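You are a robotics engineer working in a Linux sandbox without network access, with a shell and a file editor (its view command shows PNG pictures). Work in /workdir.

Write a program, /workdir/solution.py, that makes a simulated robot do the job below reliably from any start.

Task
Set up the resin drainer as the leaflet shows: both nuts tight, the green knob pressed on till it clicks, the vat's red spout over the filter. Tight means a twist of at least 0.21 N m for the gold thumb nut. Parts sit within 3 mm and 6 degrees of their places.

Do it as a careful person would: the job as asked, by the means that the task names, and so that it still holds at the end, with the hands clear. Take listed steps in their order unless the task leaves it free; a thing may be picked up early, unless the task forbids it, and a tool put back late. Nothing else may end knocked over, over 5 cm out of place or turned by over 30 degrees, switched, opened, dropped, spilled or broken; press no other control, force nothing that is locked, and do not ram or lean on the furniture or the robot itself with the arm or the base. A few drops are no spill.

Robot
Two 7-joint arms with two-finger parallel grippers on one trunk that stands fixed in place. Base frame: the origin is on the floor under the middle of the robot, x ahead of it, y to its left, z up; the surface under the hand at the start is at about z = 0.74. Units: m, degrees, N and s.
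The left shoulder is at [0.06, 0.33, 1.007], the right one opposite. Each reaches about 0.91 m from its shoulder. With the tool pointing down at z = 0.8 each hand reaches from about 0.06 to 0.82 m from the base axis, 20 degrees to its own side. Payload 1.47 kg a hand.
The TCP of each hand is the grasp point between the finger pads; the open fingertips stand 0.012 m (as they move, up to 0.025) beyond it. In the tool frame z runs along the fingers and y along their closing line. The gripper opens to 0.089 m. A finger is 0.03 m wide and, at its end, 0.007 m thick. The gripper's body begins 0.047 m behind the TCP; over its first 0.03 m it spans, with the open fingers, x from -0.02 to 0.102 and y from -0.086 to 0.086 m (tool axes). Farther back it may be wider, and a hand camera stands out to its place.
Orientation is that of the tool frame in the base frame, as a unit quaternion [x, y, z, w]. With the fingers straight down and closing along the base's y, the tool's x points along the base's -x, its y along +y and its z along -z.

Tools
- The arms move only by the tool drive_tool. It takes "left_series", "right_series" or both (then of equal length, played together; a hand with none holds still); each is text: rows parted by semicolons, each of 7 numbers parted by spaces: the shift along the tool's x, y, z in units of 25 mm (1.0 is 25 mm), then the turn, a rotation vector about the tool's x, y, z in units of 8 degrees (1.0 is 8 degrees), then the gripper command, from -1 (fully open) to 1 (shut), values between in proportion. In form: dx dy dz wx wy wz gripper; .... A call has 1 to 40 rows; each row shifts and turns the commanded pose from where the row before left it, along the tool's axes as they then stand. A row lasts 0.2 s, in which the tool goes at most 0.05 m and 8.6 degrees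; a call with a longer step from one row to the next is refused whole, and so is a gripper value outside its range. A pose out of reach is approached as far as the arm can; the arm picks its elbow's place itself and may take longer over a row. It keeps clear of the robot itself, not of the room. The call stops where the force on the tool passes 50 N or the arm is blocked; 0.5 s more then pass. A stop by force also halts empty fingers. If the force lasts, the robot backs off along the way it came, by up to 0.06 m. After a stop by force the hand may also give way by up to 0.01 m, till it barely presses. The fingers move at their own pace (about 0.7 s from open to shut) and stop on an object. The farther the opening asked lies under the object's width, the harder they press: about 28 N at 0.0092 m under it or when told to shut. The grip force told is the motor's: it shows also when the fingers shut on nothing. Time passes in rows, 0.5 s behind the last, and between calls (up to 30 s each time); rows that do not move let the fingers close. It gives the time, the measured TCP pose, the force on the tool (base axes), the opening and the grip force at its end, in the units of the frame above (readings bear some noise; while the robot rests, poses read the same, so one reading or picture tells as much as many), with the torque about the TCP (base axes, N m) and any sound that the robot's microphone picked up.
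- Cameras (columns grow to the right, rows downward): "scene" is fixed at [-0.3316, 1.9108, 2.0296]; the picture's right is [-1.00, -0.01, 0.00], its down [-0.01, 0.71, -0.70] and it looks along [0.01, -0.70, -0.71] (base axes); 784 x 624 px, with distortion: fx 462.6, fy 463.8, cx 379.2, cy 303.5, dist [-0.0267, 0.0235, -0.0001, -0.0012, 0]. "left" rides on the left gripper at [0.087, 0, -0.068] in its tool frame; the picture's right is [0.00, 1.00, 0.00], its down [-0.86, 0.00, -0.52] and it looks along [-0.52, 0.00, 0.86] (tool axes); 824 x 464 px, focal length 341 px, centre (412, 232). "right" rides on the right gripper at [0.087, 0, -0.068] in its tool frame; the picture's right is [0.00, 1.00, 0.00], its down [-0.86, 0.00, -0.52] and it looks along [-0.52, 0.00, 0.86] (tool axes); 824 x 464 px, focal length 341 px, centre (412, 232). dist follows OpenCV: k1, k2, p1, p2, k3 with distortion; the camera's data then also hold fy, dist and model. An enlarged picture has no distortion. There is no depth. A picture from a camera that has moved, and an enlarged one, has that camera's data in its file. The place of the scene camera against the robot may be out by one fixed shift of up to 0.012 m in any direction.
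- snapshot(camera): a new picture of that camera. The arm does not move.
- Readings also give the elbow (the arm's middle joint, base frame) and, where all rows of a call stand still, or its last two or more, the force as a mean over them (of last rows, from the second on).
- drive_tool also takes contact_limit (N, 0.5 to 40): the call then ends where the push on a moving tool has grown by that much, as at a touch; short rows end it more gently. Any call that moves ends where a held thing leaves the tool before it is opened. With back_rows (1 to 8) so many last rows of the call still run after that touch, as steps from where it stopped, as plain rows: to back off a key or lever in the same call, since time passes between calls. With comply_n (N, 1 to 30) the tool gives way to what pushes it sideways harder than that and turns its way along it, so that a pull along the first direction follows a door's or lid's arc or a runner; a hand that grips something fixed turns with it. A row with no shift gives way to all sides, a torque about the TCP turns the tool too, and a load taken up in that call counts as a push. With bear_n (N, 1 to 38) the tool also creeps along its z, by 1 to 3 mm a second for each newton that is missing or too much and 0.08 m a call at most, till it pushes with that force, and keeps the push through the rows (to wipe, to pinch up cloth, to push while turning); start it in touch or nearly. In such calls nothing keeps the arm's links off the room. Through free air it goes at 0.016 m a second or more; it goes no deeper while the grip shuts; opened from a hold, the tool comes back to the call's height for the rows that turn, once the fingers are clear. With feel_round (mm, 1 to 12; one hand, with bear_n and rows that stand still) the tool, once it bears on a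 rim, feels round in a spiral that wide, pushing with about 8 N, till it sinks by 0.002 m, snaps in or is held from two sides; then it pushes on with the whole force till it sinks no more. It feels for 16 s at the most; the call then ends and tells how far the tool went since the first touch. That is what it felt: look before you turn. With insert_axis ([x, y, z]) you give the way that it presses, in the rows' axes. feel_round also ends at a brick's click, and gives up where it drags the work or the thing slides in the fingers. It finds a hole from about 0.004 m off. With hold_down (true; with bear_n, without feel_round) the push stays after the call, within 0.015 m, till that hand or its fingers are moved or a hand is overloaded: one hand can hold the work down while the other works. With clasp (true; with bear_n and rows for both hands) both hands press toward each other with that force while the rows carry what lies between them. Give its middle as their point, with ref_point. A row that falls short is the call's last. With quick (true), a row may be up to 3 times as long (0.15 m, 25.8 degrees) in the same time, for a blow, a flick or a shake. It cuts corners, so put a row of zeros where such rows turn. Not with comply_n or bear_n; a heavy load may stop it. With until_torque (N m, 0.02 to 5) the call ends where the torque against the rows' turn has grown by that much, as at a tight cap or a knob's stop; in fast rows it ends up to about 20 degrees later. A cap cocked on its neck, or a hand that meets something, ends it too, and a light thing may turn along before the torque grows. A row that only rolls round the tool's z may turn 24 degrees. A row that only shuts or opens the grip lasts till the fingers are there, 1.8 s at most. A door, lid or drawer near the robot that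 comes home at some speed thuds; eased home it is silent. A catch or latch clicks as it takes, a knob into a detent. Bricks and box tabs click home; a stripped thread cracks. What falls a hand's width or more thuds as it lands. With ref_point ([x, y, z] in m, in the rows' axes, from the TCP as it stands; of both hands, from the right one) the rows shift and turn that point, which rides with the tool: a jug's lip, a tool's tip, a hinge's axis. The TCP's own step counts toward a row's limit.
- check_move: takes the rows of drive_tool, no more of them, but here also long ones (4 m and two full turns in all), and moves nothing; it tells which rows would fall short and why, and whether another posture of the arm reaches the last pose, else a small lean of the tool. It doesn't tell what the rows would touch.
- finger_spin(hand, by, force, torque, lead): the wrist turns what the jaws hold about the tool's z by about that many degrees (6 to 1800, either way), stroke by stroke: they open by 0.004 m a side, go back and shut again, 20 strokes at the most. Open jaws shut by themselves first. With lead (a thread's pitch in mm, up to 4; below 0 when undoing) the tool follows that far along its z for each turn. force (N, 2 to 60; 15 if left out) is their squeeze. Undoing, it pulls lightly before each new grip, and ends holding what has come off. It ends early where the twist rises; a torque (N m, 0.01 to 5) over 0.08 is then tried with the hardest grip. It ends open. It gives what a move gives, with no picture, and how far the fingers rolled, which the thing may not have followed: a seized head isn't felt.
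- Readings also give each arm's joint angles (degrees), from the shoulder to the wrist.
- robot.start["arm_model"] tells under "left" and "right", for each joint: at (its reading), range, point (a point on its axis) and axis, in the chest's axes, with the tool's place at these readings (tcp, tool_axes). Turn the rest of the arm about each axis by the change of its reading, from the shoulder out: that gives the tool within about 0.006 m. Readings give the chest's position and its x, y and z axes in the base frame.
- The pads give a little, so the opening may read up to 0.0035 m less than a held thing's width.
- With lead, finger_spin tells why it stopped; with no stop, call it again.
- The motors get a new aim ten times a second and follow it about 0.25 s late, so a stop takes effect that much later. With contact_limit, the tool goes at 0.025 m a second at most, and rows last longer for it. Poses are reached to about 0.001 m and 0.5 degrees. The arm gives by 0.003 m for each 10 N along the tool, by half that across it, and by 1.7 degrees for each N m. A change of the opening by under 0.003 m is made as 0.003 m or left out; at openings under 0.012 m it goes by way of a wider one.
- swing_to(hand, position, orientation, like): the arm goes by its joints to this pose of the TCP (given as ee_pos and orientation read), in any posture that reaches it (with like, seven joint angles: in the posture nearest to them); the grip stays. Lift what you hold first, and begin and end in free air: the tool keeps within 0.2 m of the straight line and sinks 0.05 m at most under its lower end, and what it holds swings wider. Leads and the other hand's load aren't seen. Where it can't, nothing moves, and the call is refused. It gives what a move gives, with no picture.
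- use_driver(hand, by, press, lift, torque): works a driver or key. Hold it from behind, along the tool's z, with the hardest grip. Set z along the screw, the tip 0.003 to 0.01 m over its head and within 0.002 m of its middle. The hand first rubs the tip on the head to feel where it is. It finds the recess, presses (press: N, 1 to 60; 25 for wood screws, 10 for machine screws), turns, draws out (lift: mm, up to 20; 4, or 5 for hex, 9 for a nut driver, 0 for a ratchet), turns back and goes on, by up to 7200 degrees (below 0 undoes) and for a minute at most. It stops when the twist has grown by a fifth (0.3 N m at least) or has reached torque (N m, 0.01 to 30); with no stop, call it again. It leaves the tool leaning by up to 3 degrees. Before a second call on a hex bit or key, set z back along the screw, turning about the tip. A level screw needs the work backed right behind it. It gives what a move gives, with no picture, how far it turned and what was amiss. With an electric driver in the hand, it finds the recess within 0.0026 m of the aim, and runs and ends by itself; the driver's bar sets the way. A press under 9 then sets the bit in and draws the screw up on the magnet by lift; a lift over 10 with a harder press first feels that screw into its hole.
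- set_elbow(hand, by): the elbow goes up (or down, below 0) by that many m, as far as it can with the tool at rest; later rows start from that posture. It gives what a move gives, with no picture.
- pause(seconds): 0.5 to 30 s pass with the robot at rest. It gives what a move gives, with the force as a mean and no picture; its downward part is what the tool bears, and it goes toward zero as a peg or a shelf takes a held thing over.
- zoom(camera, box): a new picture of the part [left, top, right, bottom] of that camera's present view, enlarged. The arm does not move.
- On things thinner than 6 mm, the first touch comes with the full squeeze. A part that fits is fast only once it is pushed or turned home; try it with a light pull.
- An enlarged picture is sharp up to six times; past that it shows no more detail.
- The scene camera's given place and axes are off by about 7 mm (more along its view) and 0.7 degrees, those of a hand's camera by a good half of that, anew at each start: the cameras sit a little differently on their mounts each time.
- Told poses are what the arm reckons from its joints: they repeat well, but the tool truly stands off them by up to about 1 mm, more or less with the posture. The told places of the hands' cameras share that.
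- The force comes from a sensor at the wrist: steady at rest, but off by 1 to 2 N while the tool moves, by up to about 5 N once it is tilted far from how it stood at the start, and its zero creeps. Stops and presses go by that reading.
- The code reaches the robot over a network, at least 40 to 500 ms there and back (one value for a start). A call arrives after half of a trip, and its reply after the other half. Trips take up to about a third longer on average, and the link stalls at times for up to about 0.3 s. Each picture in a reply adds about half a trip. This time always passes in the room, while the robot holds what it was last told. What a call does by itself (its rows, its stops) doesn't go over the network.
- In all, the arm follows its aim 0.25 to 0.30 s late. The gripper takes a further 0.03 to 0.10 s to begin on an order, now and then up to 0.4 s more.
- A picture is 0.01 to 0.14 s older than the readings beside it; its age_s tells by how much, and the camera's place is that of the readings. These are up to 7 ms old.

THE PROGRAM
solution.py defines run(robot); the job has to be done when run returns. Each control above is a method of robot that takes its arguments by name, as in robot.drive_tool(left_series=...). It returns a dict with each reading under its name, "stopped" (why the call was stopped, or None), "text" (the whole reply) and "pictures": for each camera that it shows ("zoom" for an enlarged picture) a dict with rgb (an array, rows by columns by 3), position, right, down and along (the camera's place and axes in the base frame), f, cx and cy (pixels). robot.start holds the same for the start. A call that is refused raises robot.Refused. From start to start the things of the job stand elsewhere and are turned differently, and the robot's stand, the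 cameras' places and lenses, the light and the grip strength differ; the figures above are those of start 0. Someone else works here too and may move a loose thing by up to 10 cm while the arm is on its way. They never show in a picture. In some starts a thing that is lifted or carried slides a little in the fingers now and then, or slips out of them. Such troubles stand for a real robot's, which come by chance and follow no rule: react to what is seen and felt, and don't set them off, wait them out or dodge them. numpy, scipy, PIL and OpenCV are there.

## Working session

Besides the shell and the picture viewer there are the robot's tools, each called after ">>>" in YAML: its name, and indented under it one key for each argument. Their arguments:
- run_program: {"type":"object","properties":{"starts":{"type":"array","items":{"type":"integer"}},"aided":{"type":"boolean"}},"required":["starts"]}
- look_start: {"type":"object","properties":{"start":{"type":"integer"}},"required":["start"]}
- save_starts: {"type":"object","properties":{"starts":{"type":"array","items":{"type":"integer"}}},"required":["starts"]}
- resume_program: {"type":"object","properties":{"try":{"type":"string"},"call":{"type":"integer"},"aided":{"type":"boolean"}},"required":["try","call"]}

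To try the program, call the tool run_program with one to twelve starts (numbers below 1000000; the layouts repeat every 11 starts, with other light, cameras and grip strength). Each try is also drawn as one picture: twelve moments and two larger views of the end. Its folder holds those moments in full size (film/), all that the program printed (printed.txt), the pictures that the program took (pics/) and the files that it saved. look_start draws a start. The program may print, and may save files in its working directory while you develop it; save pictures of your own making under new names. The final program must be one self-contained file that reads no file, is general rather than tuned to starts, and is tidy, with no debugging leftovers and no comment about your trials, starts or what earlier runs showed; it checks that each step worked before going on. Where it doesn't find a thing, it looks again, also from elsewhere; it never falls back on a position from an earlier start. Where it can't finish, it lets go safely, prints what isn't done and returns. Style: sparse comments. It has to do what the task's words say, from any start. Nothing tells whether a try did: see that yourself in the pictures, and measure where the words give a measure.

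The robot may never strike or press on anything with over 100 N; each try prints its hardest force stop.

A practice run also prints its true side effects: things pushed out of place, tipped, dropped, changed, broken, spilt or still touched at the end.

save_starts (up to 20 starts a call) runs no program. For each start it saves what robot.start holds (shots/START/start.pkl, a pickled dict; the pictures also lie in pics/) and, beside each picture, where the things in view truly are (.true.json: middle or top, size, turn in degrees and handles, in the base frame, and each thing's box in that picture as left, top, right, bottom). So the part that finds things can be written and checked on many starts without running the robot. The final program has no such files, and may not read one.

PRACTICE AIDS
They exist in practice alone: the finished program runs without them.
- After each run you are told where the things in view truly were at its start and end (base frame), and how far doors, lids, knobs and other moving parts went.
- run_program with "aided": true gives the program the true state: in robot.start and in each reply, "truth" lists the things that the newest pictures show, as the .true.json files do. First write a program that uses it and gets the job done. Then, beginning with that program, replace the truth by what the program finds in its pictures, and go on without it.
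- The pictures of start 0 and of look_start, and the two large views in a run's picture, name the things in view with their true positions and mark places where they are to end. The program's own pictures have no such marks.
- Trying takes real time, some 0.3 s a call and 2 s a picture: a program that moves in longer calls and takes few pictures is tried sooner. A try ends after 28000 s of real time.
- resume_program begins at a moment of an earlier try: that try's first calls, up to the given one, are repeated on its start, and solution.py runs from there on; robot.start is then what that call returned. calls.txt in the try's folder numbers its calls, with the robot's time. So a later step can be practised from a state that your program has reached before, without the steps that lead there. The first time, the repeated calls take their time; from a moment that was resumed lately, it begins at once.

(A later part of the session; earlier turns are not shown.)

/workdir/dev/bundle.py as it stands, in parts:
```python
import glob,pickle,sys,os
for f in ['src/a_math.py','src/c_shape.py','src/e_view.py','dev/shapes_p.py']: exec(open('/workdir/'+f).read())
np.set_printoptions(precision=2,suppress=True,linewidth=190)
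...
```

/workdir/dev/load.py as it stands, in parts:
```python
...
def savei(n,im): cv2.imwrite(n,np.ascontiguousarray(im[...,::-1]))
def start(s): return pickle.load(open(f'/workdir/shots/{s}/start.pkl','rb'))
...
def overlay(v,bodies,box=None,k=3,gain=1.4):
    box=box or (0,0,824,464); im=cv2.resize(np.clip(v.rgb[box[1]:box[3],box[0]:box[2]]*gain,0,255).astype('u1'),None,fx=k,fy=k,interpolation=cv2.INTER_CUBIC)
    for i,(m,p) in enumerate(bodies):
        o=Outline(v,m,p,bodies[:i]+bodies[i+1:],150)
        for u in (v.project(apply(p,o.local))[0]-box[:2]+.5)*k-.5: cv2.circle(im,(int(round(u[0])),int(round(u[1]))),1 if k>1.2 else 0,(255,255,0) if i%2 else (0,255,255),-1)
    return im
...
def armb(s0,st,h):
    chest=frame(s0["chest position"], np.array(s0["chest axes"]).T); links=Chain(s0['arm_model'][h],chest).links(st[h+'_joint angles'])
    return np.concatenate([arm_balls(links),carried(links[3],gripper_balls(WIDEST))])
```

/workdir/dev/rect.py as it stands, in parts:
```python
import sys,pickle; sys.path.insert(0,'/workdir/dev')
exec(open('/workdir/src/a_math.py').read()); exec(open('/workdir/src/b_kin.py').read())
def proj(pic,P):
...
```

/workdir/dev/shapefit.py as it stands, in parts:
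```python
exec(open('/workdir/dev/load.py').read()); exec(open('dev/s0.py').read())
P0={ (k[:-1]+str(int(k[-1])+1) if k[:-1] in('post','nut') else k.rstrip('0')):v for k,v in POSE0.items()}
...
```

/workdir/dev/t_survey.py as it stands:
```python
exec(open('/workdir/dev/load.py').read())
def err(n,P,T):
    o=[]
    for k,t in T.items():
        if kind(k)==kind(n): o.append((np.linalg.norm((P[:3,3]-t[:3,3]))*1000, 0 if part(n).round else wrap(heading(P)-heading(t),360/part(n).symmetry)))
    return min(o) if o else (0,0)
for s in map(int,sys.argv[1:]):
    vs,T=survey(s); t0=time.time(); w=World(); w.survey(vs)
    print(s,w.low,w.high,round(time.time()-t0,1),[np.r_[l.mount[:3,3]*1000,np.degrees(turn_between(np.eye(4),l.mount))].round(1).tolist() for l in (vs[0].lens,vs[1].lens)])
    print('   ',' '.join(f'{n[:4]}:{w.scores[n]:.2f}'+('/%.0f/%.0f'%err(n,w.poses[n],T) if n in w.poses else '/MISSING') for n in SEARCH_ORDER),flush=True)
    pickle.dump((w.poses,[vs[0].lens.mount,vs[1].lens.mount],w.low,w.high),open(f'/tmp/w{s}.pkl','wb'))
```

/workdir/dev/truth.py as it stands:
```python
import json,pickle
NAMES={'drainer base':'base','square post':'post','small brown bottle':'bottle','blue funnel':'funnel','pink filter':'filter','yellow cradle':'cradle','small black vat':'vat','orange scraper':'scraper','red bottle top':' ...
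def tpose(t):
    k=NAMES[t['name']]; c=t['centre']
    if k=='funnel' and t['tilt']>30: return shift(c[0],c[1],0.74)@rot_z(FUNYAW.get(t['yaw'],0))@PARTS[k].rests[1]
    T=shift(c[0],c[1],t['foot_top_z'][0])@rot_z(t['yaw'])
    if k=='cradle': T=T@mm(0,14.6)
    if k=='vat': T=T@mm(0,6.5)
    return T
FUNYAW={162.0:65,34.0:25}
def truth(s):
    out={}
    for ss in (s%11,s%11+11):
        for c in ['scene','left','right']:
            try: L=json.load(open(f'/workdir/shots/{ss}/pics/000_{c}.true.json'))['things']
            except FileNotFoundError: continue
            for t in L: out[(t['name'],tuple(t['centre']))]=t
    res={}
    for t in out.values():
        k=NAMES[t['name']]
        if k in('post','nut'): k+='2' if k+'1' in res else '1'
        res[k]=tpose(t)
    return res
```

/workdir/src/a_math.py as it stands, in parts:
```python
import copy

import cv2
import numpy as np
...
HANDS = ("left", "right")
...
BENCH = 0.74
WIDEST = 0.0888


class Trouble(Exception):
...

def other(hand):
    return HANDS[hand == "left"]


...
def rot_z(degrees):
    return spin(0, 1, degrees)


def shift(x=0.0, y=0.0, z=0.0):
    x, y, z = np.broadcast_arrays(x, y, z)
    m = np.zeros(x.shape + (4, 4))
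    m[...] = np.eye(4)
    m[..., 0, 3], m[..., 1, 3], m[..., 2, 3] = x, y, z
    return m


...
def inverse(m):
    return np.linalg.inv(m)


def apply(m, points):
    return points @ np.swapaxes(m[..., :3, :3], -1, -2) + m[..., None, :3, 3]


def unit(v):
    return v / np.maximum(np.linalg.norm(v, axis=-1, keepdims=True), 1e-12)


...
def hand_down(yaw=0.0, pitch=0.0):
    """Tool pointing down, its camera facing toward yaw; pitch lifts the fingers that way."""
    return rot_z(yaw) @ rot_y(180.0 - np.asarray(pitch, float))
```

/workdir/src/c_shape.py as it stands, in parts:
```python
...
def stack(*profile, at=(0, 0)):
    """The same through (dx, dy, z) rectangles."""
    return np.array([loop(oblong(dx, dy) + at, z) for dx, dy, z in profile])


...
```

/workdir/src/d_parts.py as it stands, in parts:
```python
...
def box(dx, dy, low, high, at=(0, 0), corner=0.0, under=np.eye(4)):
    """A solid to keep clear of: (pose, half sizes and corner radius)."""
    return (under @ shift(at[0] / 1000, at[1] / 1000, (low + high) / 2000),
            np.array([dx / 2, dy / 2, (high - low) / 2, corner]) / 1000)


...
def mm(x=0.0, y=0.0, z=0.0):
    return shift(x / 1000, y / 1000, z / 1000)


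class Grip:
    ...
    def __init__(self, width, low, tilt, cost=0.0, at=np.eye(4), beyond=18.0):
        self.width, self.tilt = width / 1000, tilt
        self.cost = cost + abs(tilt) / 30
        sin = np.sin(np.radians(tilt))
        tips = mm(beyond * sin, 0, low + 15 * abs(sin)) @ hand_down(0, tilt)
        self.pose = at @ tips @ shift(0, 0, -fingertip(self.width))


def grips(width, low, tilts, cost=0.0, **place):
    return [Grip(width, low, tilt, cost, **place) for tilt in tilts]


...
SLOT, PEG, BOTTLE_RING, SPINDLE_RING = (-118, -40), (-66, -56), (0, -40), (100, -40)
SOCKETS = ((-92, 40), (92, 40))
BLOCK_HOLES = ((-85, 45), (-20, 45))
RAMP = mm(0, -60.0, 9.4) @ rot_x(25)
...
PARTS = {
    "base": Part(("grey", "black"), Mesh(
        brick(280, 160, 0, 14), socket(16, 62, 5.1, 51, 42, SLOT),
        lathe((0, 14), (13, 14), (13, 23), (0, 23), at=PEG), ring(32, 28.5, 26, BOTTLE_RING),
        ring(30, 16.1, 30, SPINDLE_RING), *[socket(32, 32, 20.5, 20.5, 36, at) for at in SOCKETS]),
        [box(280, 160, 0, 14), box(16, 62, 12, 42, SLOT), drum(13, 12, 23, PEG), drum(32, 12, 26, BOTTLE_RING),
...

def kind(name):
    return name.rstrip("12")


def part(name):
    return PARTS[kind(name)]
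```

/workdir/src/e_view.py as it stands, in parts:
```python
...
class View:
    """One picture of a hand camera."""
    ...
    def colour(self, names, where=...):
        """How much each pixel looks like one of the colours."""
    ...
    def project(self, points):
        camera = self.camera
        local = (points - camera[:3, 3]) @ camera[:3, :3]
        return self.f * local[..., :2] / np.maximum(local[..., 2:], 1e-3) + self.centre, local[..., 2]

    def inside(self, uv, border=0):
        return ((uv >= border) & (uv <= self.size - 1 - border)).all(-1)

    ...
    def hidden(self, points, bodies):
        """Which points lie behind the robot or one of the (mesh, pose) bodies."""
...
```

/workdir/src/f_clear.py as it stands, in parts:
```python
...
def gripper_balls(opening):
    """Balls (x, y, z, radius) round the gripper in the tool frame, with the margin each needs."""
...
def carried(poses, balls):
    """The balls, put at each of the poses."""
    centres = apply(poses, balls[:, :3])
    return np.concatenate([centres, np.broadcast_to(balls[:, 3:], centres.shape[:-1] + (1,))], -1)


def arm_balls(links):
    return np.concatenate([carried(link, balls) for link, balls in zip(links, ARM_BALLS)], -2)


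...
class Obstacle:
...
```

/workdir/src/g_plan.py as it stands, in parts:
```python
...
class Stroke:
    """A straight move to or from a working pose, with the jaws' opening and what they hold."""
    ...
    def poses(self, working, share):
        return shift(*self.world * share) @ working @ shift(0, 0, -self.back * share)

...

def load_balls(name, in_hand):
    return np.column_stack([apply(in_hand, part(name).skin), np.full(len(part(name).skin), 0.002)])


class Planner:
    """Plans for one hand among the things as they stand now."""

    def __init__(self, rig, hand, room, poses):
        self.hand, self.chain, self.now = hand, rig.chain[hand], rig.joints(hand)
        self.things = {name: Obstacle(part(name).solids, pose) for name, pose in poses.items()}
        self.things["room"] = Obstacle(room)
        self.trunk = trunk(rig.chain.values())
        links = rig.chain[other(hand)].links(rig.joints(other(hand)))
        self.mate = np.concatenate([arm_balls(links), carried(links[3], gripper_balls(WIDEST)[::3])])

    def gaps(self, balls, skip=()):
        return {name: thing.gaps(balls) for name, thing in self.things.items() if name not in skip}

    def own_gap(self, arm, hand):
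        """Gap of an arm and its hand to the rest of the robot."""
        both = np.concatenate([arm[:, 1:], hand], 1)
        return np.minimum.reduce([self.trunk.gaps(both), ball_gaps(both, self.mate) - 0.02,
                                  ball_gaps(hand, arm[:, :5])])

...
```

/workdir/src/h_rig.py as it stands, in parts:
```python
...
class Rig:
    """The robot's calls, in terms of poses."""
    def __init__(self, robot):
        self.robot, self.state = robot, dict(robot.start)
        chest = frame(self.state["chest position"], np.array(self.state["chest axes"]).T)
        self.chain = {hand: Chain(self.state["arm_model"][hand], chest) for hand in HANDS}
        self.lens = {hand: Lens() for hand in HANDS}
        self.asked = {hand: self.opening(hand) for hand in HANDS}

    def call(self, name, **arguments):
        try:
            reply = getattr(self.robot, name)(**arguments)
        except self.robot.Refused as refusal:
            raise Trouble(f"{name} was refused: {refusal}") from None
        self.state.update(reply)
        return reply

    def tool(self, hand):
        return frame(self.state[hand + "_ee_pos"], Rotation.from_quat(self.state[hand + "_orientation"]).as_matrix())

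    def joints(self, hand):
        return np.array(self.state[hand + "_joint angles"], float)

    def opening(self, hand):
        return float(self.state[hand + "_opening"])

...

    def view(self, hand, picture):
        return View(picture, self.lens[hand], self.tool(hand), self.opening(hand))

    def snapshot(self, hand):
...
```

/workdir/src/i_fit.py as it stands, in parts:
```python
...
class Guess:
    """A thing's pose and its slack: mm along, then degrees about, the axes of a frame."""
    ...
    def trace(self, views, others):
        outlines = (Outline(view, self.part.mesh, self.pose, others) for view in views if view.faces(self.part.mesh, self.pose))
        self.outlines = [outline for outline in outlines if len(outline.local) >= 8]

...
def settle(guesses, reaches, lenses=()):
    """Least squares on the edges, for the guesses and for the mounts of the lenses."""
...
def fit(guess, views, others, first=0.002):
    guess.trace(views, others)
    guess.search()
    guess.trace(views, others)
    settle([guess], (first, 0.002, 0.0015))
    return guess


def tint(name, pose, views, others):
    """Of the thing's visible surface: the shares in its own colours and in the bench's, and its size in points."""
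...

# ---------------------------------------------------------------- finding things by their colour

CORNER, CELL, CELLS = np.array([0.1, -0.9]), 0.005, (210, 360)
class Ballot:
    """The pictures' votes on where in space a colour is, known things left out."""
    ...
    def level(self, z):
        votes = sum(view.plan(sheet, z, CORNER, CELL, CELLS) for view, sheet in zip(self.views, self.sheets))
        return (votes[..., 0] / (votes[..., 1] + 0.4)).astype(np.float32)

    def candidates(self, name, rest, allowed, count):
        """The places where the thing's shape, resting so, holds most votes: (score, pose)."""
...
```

View /tmp/m.png

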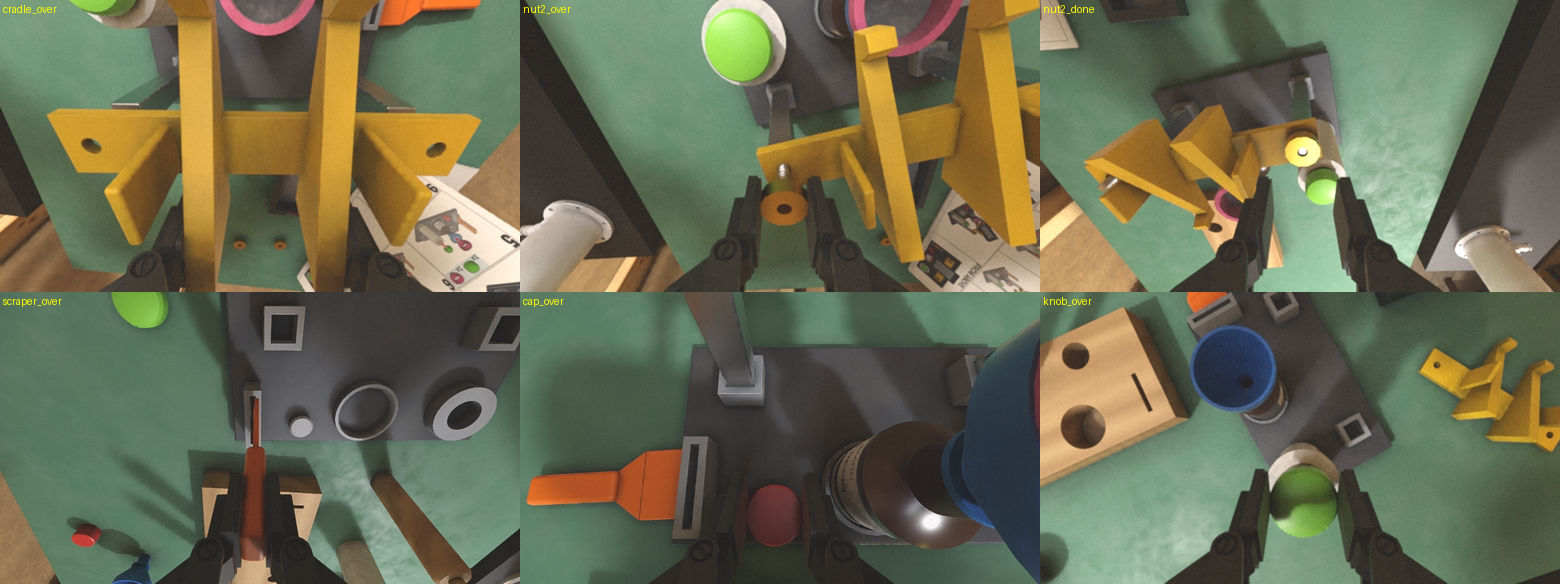

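```bash
cd /workdir && python3 - <<'E'
import re
def sub(f,a,b,n=1):
    s=open(f).read(); assert s.count(a)>=1,(f,a); open(f,'w').write(s.replace(a,b,n))
sub('src/a_math.py','import copy\n\n','')
sub('src/a_math.py','''def other(hand):''','''class Moved(Trouble):
    """Something is not where the plan had it."""


def other(hand):''')
sub('src/d_parts.py','''def kind(name):''','''class Seat:
    """A part's place on its parent, how deep it goes in (mm), and its play there (mm and degrees)."""

    def __init__(self, parent, at, depth, play):
        self.parent, self.at, self.depth, self.play = parent, at, depth / 1000, play


SEATS = {
    "cap": Seat("base", mm(*PEG, 14), 9, (1, 1, 0.5, 0.5, 0.5, 0)),
    "scraper": Seat("base", mm(*SLOT, 14), 28, (0.5, 0.7, 0.5, 1.5, 1.5, 1)),
    "bottle": Seat("base", mm(*BOTTLE_RING, 14), 12, (1, 1, 0, 0, 0, 0)),
    "spindle": Seat("base", mm(*SPINDLE_RING, 14), 16, (0.4, 0.4, 0, 0.6, 0.6, 0)),
    "funnel": Seat("bottle", mm(z=82), 18, (1, 1, 0.3, 0.7, 0.7, 0)),
    "roll": Seat("spindle", mm(z=16), 127, (1, 1, 0.3, 0.4, 0.4, 0)),
    "filter": Seat("funnel", mm(z=28), 27, (0.7, 0.7, 0.3, 0.7, 0.7, 0)),
    "knob": Seat("spindle", mm(z=132.4), 11, (0.7, 0.7, 1, 0.5, 0.5, 0)),
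    "post1": Seat("base", mm(*SOCKETS[0], 14), 22, (0.3, 0.3, 0, 0.8, 0.8, 1.2)),
    "post2": Seat("base", mm(*SOCKETS[1], 14), 22, (0.3, 0.3, 0, 0.8, 0.8, 1.2)),
    "cradle": Seat("base", mm(0, 40, 176), 21, (2, 2, 0.5, 0.8, 0.3, 1.2)),
    "nut1": Seat("cradle", mm(-92, 0, 7.3), 14, (0.7, 0.7, 0.7, 0.5, 0.5, 0)),
    "nut2": Seat("cradle", mm(92, 0, 7.3), 14, (0.7, 0.7, 0.7, 0.5, 0.5, 0)),
    "vat": Seat("cradle", RAMP @ mm(0, 70, 0), 25, (1, 2, 0.4, 0.4, 0.4, 1)),
}
STUD, THREAD, LEAD, SPOUT = np.array([0, 0, 0.183]), 0.008, 0.00125, np.array([0, -0.0765, 0.018])


def kind(name):''')
sub('src/d_parts.py','''    return PARTS[kind(name)]
''','''    return PARTS[kind(name)]


def alike(name, pose):
    """All poses of the thing that come to the same."""
    count = part(name).symmetry
    return pose @ rot_z(np.arange(count) * 360 / count)


def middle(name, pose):
    return apply(pose, part(name).mesh.middle[None])[0]


def skin_balls(name, pose):
    return np.column_stack([apply(pose, part(name).skin), np.full(len(part(name).skin), 0.002)])
''')
sub('src/g_plan.py','''def load_balls(name, in_hand):
    return np.column_stack([apply(in_hand, part(name).skin), np.full(len(part(name).skin), 0.002)])


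''','')
sub('src/g_plan.py','def __init__(self, rig, hand, room, poses):','def __init__(self, rig, hand, room, poses, mate=None):')
sub('src/g_plan.py','''        links = rig.chain[other(hand)].links(rig.joints(other(hand)))
        self.mate = np.concatenate([arm_balls(links), carried(links[3], gripper_balls(WIDEST)[::3])])
''','''        self.mate = rig.balls(other(hand), mate, 3)
''')
sub('src/h_rig.py','''        return View(picture, self.lens[hand], self.tool(hand), self.opening(hand))
''','''        return View(picture, self.lens[hand], self.tool(hand), self.opening(hand), self.balls(other(hand)))
''')
sub('src/h_rig.py','''    def view(self, hand, picture):''','''    def torque(self, hand):
        return np.array(self.state[hand + "_moment"], float)

    def balls(self, hand, joints=None, every=1):
        links = self.chain[hand].links(self.joints(hand) if joints is None else joints)
        return np.concatenate([arm_balls(links), carried(links[3], gripper_balls(WIDEST)[::every])])

    def view(self, hand, picture):''')
sub('src/h_rig.py','''        self.state.update(reply)
''','''        self.state.update(reply)
        self.heard += str(reply.get("heard") or "")
''')
sub('src/h_rig.py','''for hand in HANDS}

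    def call''','''for hand in HANDS}
        self.heard = ""

    def call''')
sub('src/j_world.py','''def middle(name, pose):
    return apply(pose, part(name).mesh.middle[None])[0]


''','')
E
cat > src/j_world.py <<'E'
# ---------------------------------------------------------------- what stands where

SEARCH_ORDER = ("leaflet", "cradle", "base", "block", "vat", "post1", "post2", "scraper", "funnel", "knob", "cap",
                "filter", "spindle", "roll", "bottle", "nut1", "nut2")
IN_BLOCK = {"post": [mm(*at, 6) for at in BLOCK_HOLES], "scraper": [mm(104, -26, 6)]}


class World:
    """poses: the things that are not in a hand. on: what carries them. lost: where a missing thing last was."""

    def __init__(self):
        self.poses, self.on, self.lost, self.placed = {}, {}, {}, set()
        self.low, self.high = np.array([0.22, -0.55]), np.array([1.015, 0.5])

    def room(self):
        """The bench, the walls behind and beside it, and space for what is not found yet."""
        solids = [box(840, 1700, 700, 740, (620, 0)), box(100, 2000, 0, 2000, (self.high[0] * 1000 + 50, 0)),
                  box(2000, 100, 0, 2000, (600, self.low[1] * 1000 - 50))]
        if "leaflet" not in self.poses:
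            solids.append(box(300, 800, 700, 1020, (900, -400)))
        if not self.poses:
            solids.append(box(820, 1500, 700, 950, (620, 0)))
        return solids

    def bodies(self, *without):
        return [(part(name).mesh, pose) for name, pose in self.poses.items() if name not in without]

    def loose(self):
        return [name for name in self.poses if name in SEATS and name not in self.placed]

    def seat(self, name):
        parent = SEATS[name].parent
        return (self.poses[parent] if parent in self.placed or parent == "base" else self.seat(parent)) @ SEATS[name].at

    def move(self, name, pose):
        change = pose @ inverse(self.poses[name])
        for rider in [rider for rider, carrier in self.on.items() if carrier == name]:
            self.move(rider, change @ self.poses[rider])
        self.poses[name] = pose

    def take(self, name):
        self.on.pop(name, None)
        self.placed.discard(name)
        return self.poses.pop(name, None)

    def lose(self, name, pose):
        for rider in [rider for rider, carrier in self.on.items() if carrier == name]:
            self.lose(rider, self.poses[rider])
        self.take(name)
        self.lost[name] = middle(name, pose)

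    def swap(self, a, b):
        for table in (self.poses, self.on, self.lost):
            table.update({{a: b, b: a}[name]: table.pop(name) for name in {a, b} if name in table})

    def measure_bench(self, views):
        green = cv2.morphologyEx((Ballot(views, ("bench",), {}).level(BENCH) > 0.3).astype(np.uint8),
                                 cv2.MORPH_OPEN, np.ones((3, 3), np.uint8))
        labels, stats = cv2.connectedComponentsWithStats(green)[1:3]
        top = labels == 1 + stats[1:, cv2.CC_STAT_AREA].argmax()
        rows, columns = np.flatnonzero(top.sum(1) > 30), np.flatnonzero(top.sum(0) > 30)
        self.low, self.high = (CORNER + np.array([rows[k], columns[k]]) * CELL for k in (0, -1))

    def judge(self, guess, views):
        """How well the fitted thing explains the pictures: about 1 if it is there, under 0.5 if not."""
        others = self.bodies(guess.name)
        own, bench, seen = tint(guess.name, guess.pose, views, others)
        if kind(guess.name) == "post":
            return guess.support() + 0.2 * (1 - bench)
        score = (guess.support() + 0.2) * min(1.0, 0.3 + 1.4 * own) * (1 - bench) * min(1.0, seen / 12)
        return score * (0.75 + 0.25 * spout_shows(guess.pose, views, others)) if guess.name == "vat" else score

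    def overlaps(self, name, pose):
        balls = skin_balls(name, pose)[:, None]
        return any((Obstacle(part(known).solids, at).gaps(balls) < -0.005).mean() > 0.1
                   for known, at in self.poses.items()
                   if known != name and (known != "block" or kind(name) not in IN_BLOCK))

    def find(self, name, views, near=None, enough=0.6):
        """Look for a thing anywhere on the bench, or within 0.14 m of near. Notes its pose if it is found."""
        self.take(name)
        thing, others = part(name), self.bodies()
        cells = CORNER + np.stack(np.mgrid[:CELLS[0], :CELLS[1]], -1) * CELL
        allowed = ((cells > self.low - 0.01) & (cells < self.high + 0.01)).all(2)
        if near is not None:
            allowed &= np.linalg.norm(cells - near[:2], axis=2) < 0.14

        def guesses():
            if kind(name) in IN_BLOCK and "block" in self.poses:
                places = [self.poses["block"] @ at for at in IN_BLOCK[kind(name)]]
                yield "block", 0.0, [Guess(name, pose, (1.5, 1.5, 0, 1.5, 1.5, 2), pose) for pose in places]
            ballot, slack = Ballot(views, thing.colours, self.poses), max(6, 90 * thing.mesh.radius)
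            for k, rest in enumerate(thing.rests):
                places = [pose for score, pose in ballot.candidates(name, rest, allowed, 4) if score > 0.1]
                if name == "vat":
                    places += [pose @ rot_z(180) for pose in places[:2]]
                yield None, 0.06 * (k > 0), [
                    Guess(name, pose, (slack, slack, 0, 0, 0, 4), shift(*middle(name, pose))) for pose in places]

        best, found = enough, None
        for carrier, handicap, group in guesses():
            for guess in group:
                if not self.overlaps(name, guess.pose):
                    score = self.judge(fit(guess, views, others, 0.004), views) - handicap
                    if score > best:
                        best, found = score, (guess.pose, carrier)
            if best > 0.85:
                break
        if found:
            self.poses[name], self.on[name] = found
            self.lost.pop(name, None)
        return best * bool(found)

    def refit(self, name, views, slack=None):
        """Fit a known thing anew. Tells whether it is still there, or None if too little of it shows."""
        pose, others = self.poses[name], self.bodies(name)
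        if name in self.placed:
            pose = pose if slack or kind(name) == "nut" else self.seat(name)
            guess = Guess(name, pose, slack or SEATS[name].play, pose)
        elif self.on.get(name) == "block":
            guess = Guess(name, pose, slack or (1, 1, 0, 1, 1, 1.5), pose)
        else:
            turn = min(4.0, 0.15 / part(name).mesh.radius)
            guess = Guess(name, pose, slack or (2.5, 2.5, 0, 0, 0, turn), shift(*middle(name, pose)))
        fit(guess, views, others)
        own, bench, seen = tint(name, guess.pose, views, others)
        if sum(len(outline.local) for outline in guess.outlines) < 25:
            return None
        support = guess.support()
        there = support > 0.33 and (seen < 8 or kind(name) == "post" or (bench < 0.35 and own > 0.25))
        if there:
            self.move(name, guess.pose)
        return there

    def gone(self, name, views):
        """Whether bare bench shows where the thing should be."""
        bench, seen = tint(name, self.poses[name], views, self.bodies(name))[1:]
        return kind(name) != "post" and seen >= 15 and bench > 0.5

    @staticmethod
    def finger_guess(views):
        """The open fingers, which stand out where the brightest of several pictures is taken."""
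        first, brightest = views[0], np.max([view.rgb for view in views], axis=(0, 3))
        dark = np.percentile(brightest[380:], 15)
        flat = np.clip((brightest - dark) * 2 + 120, 120, 220).astype(np.uint8)
        view = View(dict(first.picture, rgb=np.dstack([flat] * 3)), first.lens, first.tool, WIDEST, first.arm[:0])
        view.screens = []
        for slack in (6, 3, 0.5):
            guess = fit(Guess("fingers", view.tool, (slack, slack, slack, 0, 0, 0), view.tool), [view], [], 0.003)
            view.lens.mount = inverse(view.told) @ view.tool @ inverse(guess.pose) @ view.camera
        guess = Guess("fingers", view.tool, (0.15, 0.15, 0.15, 0, 0, 0), view.tool)
        guess.trace([view], [])
        return guess

    def calibrate(self, views, fingers, names):
        """Fit a camera's mount to its own fingers and to the things that it saw from several sides."""
        guesses = [Guess(name, self.poses[name], (4, 4, 0, 0, 0, 2)) for name in names]
        for reaches in ((0.005, 0.004, 0.003), (0.002, 0.002, 0.0015)):
            for guess in guesses:
                guess.trace(views, self.bodies(guess.name))
            settle(guesses + [fingers], reaches, [views[0].lens])

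    def survey(self, views):
        groups = [[view for view in views if view.lens is lens] for lens in {view.lens: 0 for view in views}]
        fingers = [self.finger_guess(group) for group in groups]
        self.measure_bench(views)
        for names, enough in ((SEARCH_ORDER[:5], 0.3), (SEARCH_ORDER, 0.55)):
            for name in names:
                self.find(name, views, enough=enough)
            for group, guess in zip(groups, fingers):
                self.calibrate(group, guess, [name for name in SEARCH_ORDER[1:5] if name in self.poses])
        self.lost = {name: None for name in SEARCH_ORDER[1:] if name not in self.poses}
E
python3 - <<'E'
def sub(f,a,b,n=1):
    s=open(f).read(); assert s.count(a)>=1,(f,a); open(f,'w').write(s.replace(a,b,n))
sub('/workdir/src/i_fit.py','''# ---------------------------------------------------------------- finding''','''def spout_shows(pose, views, others):
    """Whether there is red where the vat, lying so, has its spout: from 0 to 1."""
    points = apply(pose, SPOUT + np.mgrid[-0.009:0.009:5j, -0.003:0.003:3j, 0:0:1j].reshape(3, -1).T)
    red = [0.0]
    for view in views:
        uv = view.project(points)[0]
        uv = uv[view.inside(uv, 1) & ~view.hidden(points, others + [(PARTS["vat"].mesh, pose)])]
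        if len(uv) > 5:
            red.append(view.colour(("red", "pink", "orange"), tuple(uv.round().astype(int).T[::-1])).mean())
    return min(1.0, 2 * max(red))


# ---------------------------------------------------------------- finding''')
s=open('/workdir/dev/t_survey.py').read()
s=s.replace("for s in map","_f=World.find\ndef f(self,n,*a,**k):\n    r=_f(self,n,*a,**k); self.__dict__.setdefault('scores',{})[n]=r; return r\nWorld.find=f\nfor s in map").replace("(w.poses,[vs[0].lens.mount,vs[1].lens.mount],w.low,w.high)","(w.poses,[vs[0].lens.mount,vs[1].lens.mount],w.low,w.high,w.on)")
open('/workdir/dev/t_survey.py','w').write(s)
E
export OMP_NUM_THREADS=1 && (python3 dev/t_survey.py 0 1 2 3 4 5 > /tmp/a.txt 2>&1 & python3 dev/t_survey.py 6 7 8 9 10 > /tmp/b.txt 2>&1; wait); cat /tmp/a.txt /tmp/b.txt | grep -o "vat[^ ]* \|MISS\|Error.*\|leaf[^ ]*" | tr '\n' ' '
```

```text
leaf:1.01/5/-0 vat:0.98/2/-0  leaf:0.94/0/0 vat:0.77/2/0  leaf:0.87/3/-0 vat:0.78/3/0  leaf:0.99/4/-0 vat:0.93/0/-0  leaf:0.81/5/-1 vat:0.96/0/-0  leaf:1.14/3/-0 vat:1.04/0/-0  leaf:1.06/5/-0 vat:0.98/2/0  leaf:0.93/3/-0 vat:1.00/1/0  leaf:0.61/11/-1 vat:0.96/1/-0  leaf:1.06/4/-0 vat:0.88/0/-0  leaf:1.00/4/-0 vat:0.92/0/0  
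```

```bash
cd /workdir && cat > src/k_tactics.py <<'E'
# ---------------------------------------------------------------- which hand, which grip, by way of where

STEPS = (("cap", "scraper"), ("bottle", "spindle"), ("funnel", "roll"), ("filter", "knob"), ("post1", "post2"),
         ("cradle",), ("nut1", "nut2"), ("vat",))
ORDER = [name for step in STEPS for name in step]
HOVER = 0.018
YAWS = np.arange(0, 360, 15.0)


class Transfer:
    """One hand takes a part by one grip and brings it to a goal."""

    def __init__(self, name, pick, put, goal, cost):
        self.name, self.pick, self.put, self.goal, self.cost = name, pick, put, goal, cost
        self.blockers = pick.blockers | put.blockers


def cheapest(options):
    return min((option for option in options if option), key=lambda option: option.cost, default=None)


class Tactics:
    def __init__(self, rig, world):
        self.rig, self.world, self.shunned, self.parked = rig, world, {}, {}

    def planner(self, hand, poses=None):
        poses = self.world.poses if poses is None else poses
        return Planner(self.rig, hand, self.world.room(), poses, self.parked.get(other(hand)))

    def choose_parking(self):
        for hand, side in zip(HANDS, (1, -1)):
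            poses = np.concatenate([shift(x, side * y, 1.16) @ hand_down(YAWS) for x, y in ((0.27, 0.4), (0.33, 0.34))])
            way = self.planner(hand).way(poses, Stroke(), Stroke(), travel=0.2, costs=np.repeat([0, 0.6], len(YAWS)))
            self.parked[hand] = way.joints if way else self.rig.joints(hand)

    def pick(self, planner, name, pose, grip, movable=()):
        load, skin = skin_balls(name, inverse(grip.pose)), skin_balls(name, pose)[None]
        touched = [known for known, gap in planner.gaps(skin).items() if gap[0] < 0.002]
        lift = Stroke(Z * max(0.05, HOVER + SEATS[name].depth * (SEATS[name].parent in touched)), 0, grip.width, load)
        way = None
        for come in (Stroke(back=0.07, opening=grip.wide), Stroke(Z * 0.065, 0.015, grip.wide, cost=0.3)):
            if not way or way.cost > 1.5:
                way = cheapest([way, planner.way(alike(name, pose) @ grip.pose, come, lift, name, touched, movable)])
        if way:
            way.grip = grip
            way.cost += grip.cost + self.shunned.get((kind(name), planner.hand, grip), 0)
        return way

    def put(self, planner, name, in_hand, grip, goals, depth, movable=()):
        come, way = Stroke(Z * (depth + HOVER), 0, grip.width, skin_balls(name, in_hand)), None
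        touched = [known for known in planner.things if known not in self.world.loose()] if depth else []
        for go in (Stroke(back=0.06, opening=grip.loose), Stroke(Z * 0.055, 0.005, grip.loose, cost=0.3)):
            if not way or way.cost > 1.5:
                way = cheapest([way, planner.way(goals @ inverse(in_hand), come, go, None, touched, movable)])
        return way

    def transfer(self, name, poses, goals, depth, movable, picks=None, limit=np.inf):
        """The cheapest transfer of a part, among things that stand at poses, to one of the goals."""
        picks, best = {} if picks is None else picks, None
        rest = {known: pose for known, pose in poses.items() if known != name}
        planners = {hand: (self.planner(hand, poses), self.planner(hand, rest)) for hand in HANDS}
        for grip in sorted(part(name).grips, key=lambda grip: grip.cost):
            for hand, (before, after) in planners.items():
                if grip.cost + 0.4 > limit:
                    return best
                if (hand, grip) not in picks:
                    picks[hand, grip] = self.pick(before, name, poses[name], grip, movable)
                pick = picks[hand, grip]
                if pick and pick.cost + 0.2 < limit:
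                    after.now = pick.joints
                    put = self.put(after, name, inverse(grip.pose), grip, goals, depth, movable)
                    if put and pick.cost + put.cost < limit:
                        best = Transfer(name, pick, put, goals[put.index], pick.cost + put.cost)
                        limit = best.cost
        return best

    def future(self, name):
        """How things will stand when it is the part's turn, and which of them will still be loose."""
        before = [earlier for earlier in ORDER[:ORDER.index(name)] if earlier not in self.world.placed]
        poses = {**self.world.poses, **{earlier: self.world.seat(earlier) for earlier in before}}
        return poses, [loose for loose in self.world.loose() if loose not in before and loose != name]

    def to_seat(self, name, pose=None, limit=np.inf):
        poses, movable = self.future(name)
        poses[name] = poses[name] if pose is None else pose
        return self.transfer(name, poses, alike(name, self.world.seat(name)), SEATS[name].depth, movable, None, limit)

    def spots(self, name, near, count=7):
        """Free places on the bench, best first."""
        world = self.world
        grid = np.mgrid[0.29:0.72:0.02, -0.44:0.45:0.02].reshape(2, -1).T
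        gap = np.minimum(grid[:, 0] - world.low[0] + 0.04, grid[:, 1] - world.low[1] - 0.03)
        for known, pose in world.poses.items():
            if known != name:
                points = apply(pose, part(known).skin)
                room = np.linalg.norm(grid[:, None] - points[:, :2], axis=2) - 0.15 * (points[:, 2] - BENCH)
                gap = np.minimum(gap, room.min(1) - 0.03 * (known == "base"))
        gap -= 0.8 * part(name).mesh.radius
        score = np.minimum(gap, 0.08) - 0.1 * np.abs(grid[:, 0] - 0.42) - 0.04 * np.linalg.norm(grid - near[:2], axis=1)
        score[gap < 0.0] = -np.inf
        while count and np.isfinite(score.max()):
            spot, count = grid[score.argmax()], count - 1
            score[np.linalg.norm(grid - spot, axis=1) < 0.09] = -np.inf
            yield spot

    @staticmethod
    def resting(name, spot, rest):
        """The poses in which the part may lie so on that spot."""
        poses = shift(*spot, BENCH) @ rot_z(YAWS) @ shift(*-middle(name, rest)[:2]) @ rest
        return poses if abs(rest[2, 2]) > 0.99 else np.concatenate([alike(name, pose)[::2] for pose in poses[::2]])

    def to_spot(self, name, fixed=(), limit=np.inf):
        """The cheapest transfer to a free place from which the part can go on to its seat."""
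        world, picks, best, tried = self.world, {}, None, 0
        movable = [loose for loose in world.loose() if loose != name and loose not in fixed]
        for rest in part(name).rests[name == "scraper":]:
            for spot in self.spots(name, middle(name, world.poses[name])):
                first = self.transfer(name, world.poses, self.resting(name, spot, rest), 0, movable, picks, limit - 1)
                second = first and self.to_seat(name, first.goal, limit - first.cost)
                if second:
                    first.cost += second.cost
                    best, limit, tried = first, first.cost, tried + 1
                if tried >= 2 or (best and best.cost < 4):
                    return best
            if best:
                break
        return best

    def viewpoint(self, point, seen_from=(), distance=0.3, hands=HANDS):
        """A way to bring a camera to where it sees the point, from another side than before."""
        poses = np.concatenate([hand_down(YAWS[::2], pitch) for pitch in (10, -10, -25, -40, -55)])
        poses = shift(*point) @ poses @ shift(*-(EYE + GAZE * distance))
        eyes = apply(poses, EYE[None])[:, 0]
        rays = point + (eyes - point)[:, None] * np.linspace(0.15, 1, 16)[:, None]
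        rays = np.concatenate([rays, np.full(rays.shape[:2] + (1,), 0.004)], 2)
        costs = np.where(poses[:, 2, 3] < BENCH + 0.2, np.inf, 1.5 * (1 - unit(eyes - point)[:, 2]))
        for eye in seen_from:
            costs += 3 * np.maximum(0, unit(eyes - point) @ unit(eye - point) - 0.6)
        ways = []
        for hand in hands:
            planner = self.planner(hand)
            hidden = np.min(list(planner.gaps(rays, ["room"]).values()), axis=0, initial=1) < 0
            stay = Stroke(opening=self.rig.opening(hand))
            ways.append(planner.way(poses, stay, stay, costs=costs + 2 * hidden))
        return cheapest(ways)
E
python3 - <<'E'
def sub(f,a,b,n=1):
    s=open(f).read(); assert s.count(a)>=1,(f,a); open(f,'w').write(s.replace(a,b,n))
sub('/workdir/src/d_parts.py','''        self.cost = cost + abs(tilt) / 30
''','''        self.wide, self.loose = min(self.width + 0.016, WIDEST), min(self.width + 0.01, WIDEST)
        self.cost = cost + abs(tilt) / 30
''')
sub('/workdir/src/a_math.py','''WIDEST = 0.0888
''','''WIDEST = 0.0888
EYE, GAZE = np.array([0.087, 0.0, -0.068]), np.array([-0.52, 0.0, 0.86])
''')
E
cat > dev/fake.py <<'E'
exec(open('/workdir/dev/load.py').read())
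class FakeRobot:
    class Refused(Exception): pass
    def __init__(s,k): s.start=start(k)
def setup(k):
    rig=Rig(FakeRobot(k)); w=World(); w.poses,_,w.low,w.high,w.on=pickle.load(open(f'/tmp/w{k}.pkl','rb'))
    t=Tactics(rig,w); t.choose_parking()
    for h in HANDS: rig.state[h+'_joint angles']=t.parked[h]
    return rig,w,t
def desc(t):
    if not t: return 'None'
    return f"{t.pick.hand[0]} g{part(t.name).grips.index(t.pick.grip)}({t.pick.grip.tilt}) {t.pick.cost:.1f}+{t.put.cost:.1f}={t.cost:.1f} {sorted(t.blockers) or ''}"
E
cat > dev/t_plan.py <<'E'
exec(open('/workdir/dev/fake.py').read())
for k in map(int,sys.argv[1:]):
    rig,w,t=setup(k); print('==',k,[t.parked[h].round().tolist() for h in HANDS])
    out=[]
    for n in ORDER:
        t0=time.time(); a=t.to_seat(n); s=f'{n}: {desc(a)} [{time.time()-t0:.0f}s]'
        if not a or a.cost>5:
            t0=time.time(); b=t.to_spot(n); s+=f' | spot {desc(b)} {b and b.goal[:2,3].round(2)} [{time.time()-t0:.0f}s]'
        if not a or a.cost>3: out.append(s)
    print('\n'.join('   '+o for o in out),flush=True)
E
export OMP_NUM_THREADS=1 && time (python3 dev/t_plan.py 0 1 2 3 4 > /tmp/a.txt 2>&1 & python3 dev/t_plan.py 5 6 7 8 9 10 > /tmp/b.txt 2>&1; wait); cat /tmp/a.txt /tmp/b.txt
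```

```text
Still running in the background as job /tmp/bash_jobs.1000/215245f1b17d (pid 3485).
```

```bash
cat /tmp/a.txt /tmp/b.txt
```

```text
== 0 [[10.0, -47.0, -13.0, 121.0, -10.0, 105.0, -122.0], [15.0, -48.0, -16.0, 121.0, -12.0, 106.0, -74.0]]
   cap: l g6(-45) 13.9+0.8=14.7 ['funnel', 'post1'] [0s] | spot l g6(-45) 13.9+0.8=15.7 ['funnel', 'post1'] [0.31 0.08] [1s]
   funnel: None [0s] | spot None None [18s]
   roll: None [2s] | spot None None [31s]
   filter: None [1s] | spot None None [20s]
   knob: None [1s] | spot None None [13s]
   cradle: None [2s] | spot None None [13s]
   nut1: None [1s] | spot None None [12s]
   nut2: None [1s] | spot None None [14s]
   vat: None [2s] | spot None None [42s]
== 1 [[-5.0, -45.0, -6.0, 121.0, -5.0, 104.0, 109.0], [15.0, -48.0, -15.0, 121.0, -12.0, 106.0, -74.0]]
   funnel: None [0s] | spot None None [1s]
   roll: None [2s] | spot None None [30s]
   filter: None [0s] | spot None None [19s]
   knob: None [1s] | spot None None [12s]
   cradle: None [1s] | spot None None [11s]
   nut1: None [1s] | spot None None [12s]
   nut2: None [1s] | spot None None [13s]
   vat: None [0s] | spot None None [31s]
== 2 [[10.0, -47.0, -13.0, 121.0, -10.0, 105.0, -122.0], [15.0, -48.0, -15.0, 121.0, -12.0, 106.0, -74.0]]
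   funnel: None [0s] | spot None None [16s]
   roll: None [1s] | spot None None [26s]
   filter: None [1s] | spot None None [20s]
   knob: None [0s] | spot None None [11s]
   cradle: None [1s] | spot None None [11s]
   nut1: None [1s] | spot None None [12s]
   nut2: None [1s] | spot None None [15s]
   vat: None [3s] | spot None None [36s]
== 5 [[15.0, -48.0, -15.0, 121.0, -12.0, 106.0, -59.0], [15.0, -48.0, -16.0, 121.0, -12.0, 106.0, -74.0]]
   cap: l g6(-45) 13.1+0.8=13.9 ['post1', 'post2'] [0s] | spot l g7(-55) 12.8+0.7=14.3 ['post1', 'post2'] [0.37 0.02] [1s]
   funnel: None [0s] | spot None None [17s]
   roll: None [1s] | spot None None [27s]
   filter: None [1s] | spot None None [20s]
   knob: None [0s] | spot None None [11s]
   cradle: None [2s] | spot None None [11s]
   nut1: None [1s] | spot None None [11s]
   nut2: None [1s] | spot None None [15s]
   vat: None [2s] | spot None None [31s]
== 6 [[12.0, -47.0, -14.0, 121.0, -11.0, 105.0, -136.0], [15.0, -48.0, -16.0, 121.0, -12.0, 106.0, -74.0]]
   bottle: l g19(-45) 3.6+0.5=4.1  [1s]
   funnel: None [1s] | spot None None [15s]
   roll: None [1s] | spot None None [26s]
   filter: None [1s] | spot None None [21s]
   knob: None [1s] | spot None None [15s]
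   cradle: None [1s] | spot None None [11s]
   nut1: None [1s] | spot None None [12s]
   nut2: None [1s] | spot None None [14s]
   vat: None [2s] | spot None None [43s]
== 7 [[-5.0, -45.0, -6.0, 121.0, -5.0, 104.0, 109.0], [15.0, -48.0, -16.0, 121.0, -12.0, 106.0, -74.0]]
   spindle: l g6(-45) 2.6+0.4=3.0  [0s]
   funnel: None [1s] | spot None None [22s]
   roll: None [2s] | spot None None [32s]
   filter: None [1s] | spot None None [22s]
   knob: None [1s] | spot None None [16s]
   cradle: None [1s] | spot None None [10s]
   nut1: None [1s] | spot None None [15s]
   nut2: None [1s] | spot None None [16s]
   vat: None [2s] | spot None None [41s]
```

```bash
cd /workdir && kill -- -$(cat /tmp/bash_jobs.1000/215245f1b17d/pid); python3 - <<'E'
def sub(f,a,b,n=1):
    s=open(f).read(); assert s.count(a)>=1,(f,a); open(f,'w').write(s.replace(a,b,n))
sub('/workdir/src/k_tactics.py','''        touched = [known for known in planner.things if known not in self.world.loose()] if depth else []
''','''        touched = planner.touching(name, goals[0], 0.004) if depth else []
''')
sub('/workdir/src/k_tactics.py','''        load, skin = skin_balls(name, inverse(grip.pose)), skin_balls(name, pose)[None]
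        touched = [known for known, gap in planner.gaps(skin).items() if gap[0] < 0.002]
''','''        load, touched = skin_balls(name, inverse(grip.pose)), planner.touching(name, pose, 0.002)
''')
sub('/workdir/src/g_plan.py','''    def own_gap(self''','''    def touching(self, name, pose, within):
        return [known for known, gap in self.gaps(skin_balls(name, pose)[None], [name]).items() if gap[0] < within]

    def own_gap(self''')
E
export OMP_NUM_THREADS=1 && time (timeout 500 python3 dev/t_plan.py 0 1 2 3 4 > /tmp/a.txt 2>&1 & timeout 500 python3 dev/t_plan.py 5 6 7 8 9 10 > /tmp/b.txt 2>&1; wait); cat /tmp/a.txt /tmp/b.txt | cut -c1-170 | sed 's/^\(== [0-9]*\).*/\1/'
```

```text
== 0
   cap: l g6(-45) 13.9+0.8=14.7 ['funnel', 'post1'] [0s] | spot l g6(-45) 13.9+0.8=15.7 ['funnel', 'post1'] [0.31 0.08] [1s]
   knob: r g4(-30) 1.8+1.2=3.0  [1s]
== 1
   funnel: None [0s] | spot None None [1s]
   filter: l g6(-45) 8.0+0.9=8.9 ['post1'] [0s] | spot l g7(-55) 13.6+0.6=15.6 ['post1', 'spindle'] [0.39 0.2 ] [1s]
   vat: None [0s] | spot r g87(-45) 2.4+0.6=4.6  [0.35 0.19] [8s]
== 2
   roll: l g6(-45) 2.7+0.7=3.4  [0s]
   knob: l g6(-45) 7.7+1.2=8.9 ['post2'] [0s] | spot l g4(-30) 8.0+0.5=10.1 ['post2'] [ 0.39 -0.2 ] [2s]
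== 3
   funnel: l g4(-30) 3.4+0.5=3.9  [1s]
   vat: None [2s] | spot r g21(25) 1.5+0.5=3.9  [0.33 0.44] [9s]
== 4
   bottle: l g6(-45) 3.0+0.6=3.6  [1s]
== 5
   cap: l g6(-45) 13.1+0.8=13.9 ['post1', 'post2'] [0s] | spot l g7(-55) 12.8+0.7=14.3 ['post1', 'post2'] [0.37 0.02] [1s]
   vat: r g87(-45) 2.6+1.1=3.7  [2s]
== 6
   bottle: l g19(-45) 3.6+0.5=4.1  [1s]
   roll: l g6(-45) 3.0+0.6=3.7  [1s]
   nut1: r g6(-45) 2.3+0.7=3.0  [0s]
   vat: r g44(45) 2.2+1.0=3.2  [3s]
== 7
   spindle: l g6(-45) 2.6+0.4=3.0  [0s]
   knob: l g6(-45) 2.5+1.0=3.6  [1s]
== 8
   cap: l g6(-45) 3.4+0.5=3.9  [0s]
   roll: l g7(-55) 8.9+0.7=9.5 ['post2'] [1s] | spot l g8(65) 13.3+0.5=14.7 ['post1', 'post2'] [0.43 0.36] [1s]
== 9

== 10
   cap: l g6(-45) 5.0+0.6=5.6  [0s] | spot l g6(-45) 5.0+0.6=6.4  [0.43 0.32] [1s]
real	0m46.336s
user	1m17.333s
sys	0m0.370s
```

```bash
cd /workdir && python3 - <<'E'
exec(open('/workdir/dev/fake.py').read())
ims=[]
for k in (1,7):
    rig,w,t=setup(k); vs,T=survey(k); m=pickle.load(open(f'/tmp/w{k}.pkl','rb'))[1]; vs[0].lens.mount,vs[1].lens.mount=m
    p=middle('funnel',w.poses['funnel']); print(k,p,w.poses['funnel'][:3,2], Obstacle(part('block').solids,w.poses['block']).gaps(skin_balls('funnel',w.poses['funnel'])[None]))
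    c=sorted([(v.project(p[None])[1][0],i) for i,v in enumerate(vs) if v.inside(v.project(p[None])[0],40)[0]])[:3]
    row=[]
    for d,i in c:
        u=vs[i].project(p[None])[0][0].astype(int); u=np.clip(u,[80,60],[744,404]); row.append(overlay(vs[i],[(part('funnel').mesh,w.poses['funnel'])],(u[0]-80,u[1]-60,u[0]+80,u[1]+60),3))
    while len(row)<3: row.append(row[0]*0)
    ims.append(np.hstack(row))
savei('/tmp/m.png',np.vstack(ims))
E
```

```text
1 [0.599 0.402 0.76 ] [-0.587 -0.691  0.421] [0.006]
7 [0.39  0.286 0.76 ] [-0.906 -0.009  0.423] [0.024]
```

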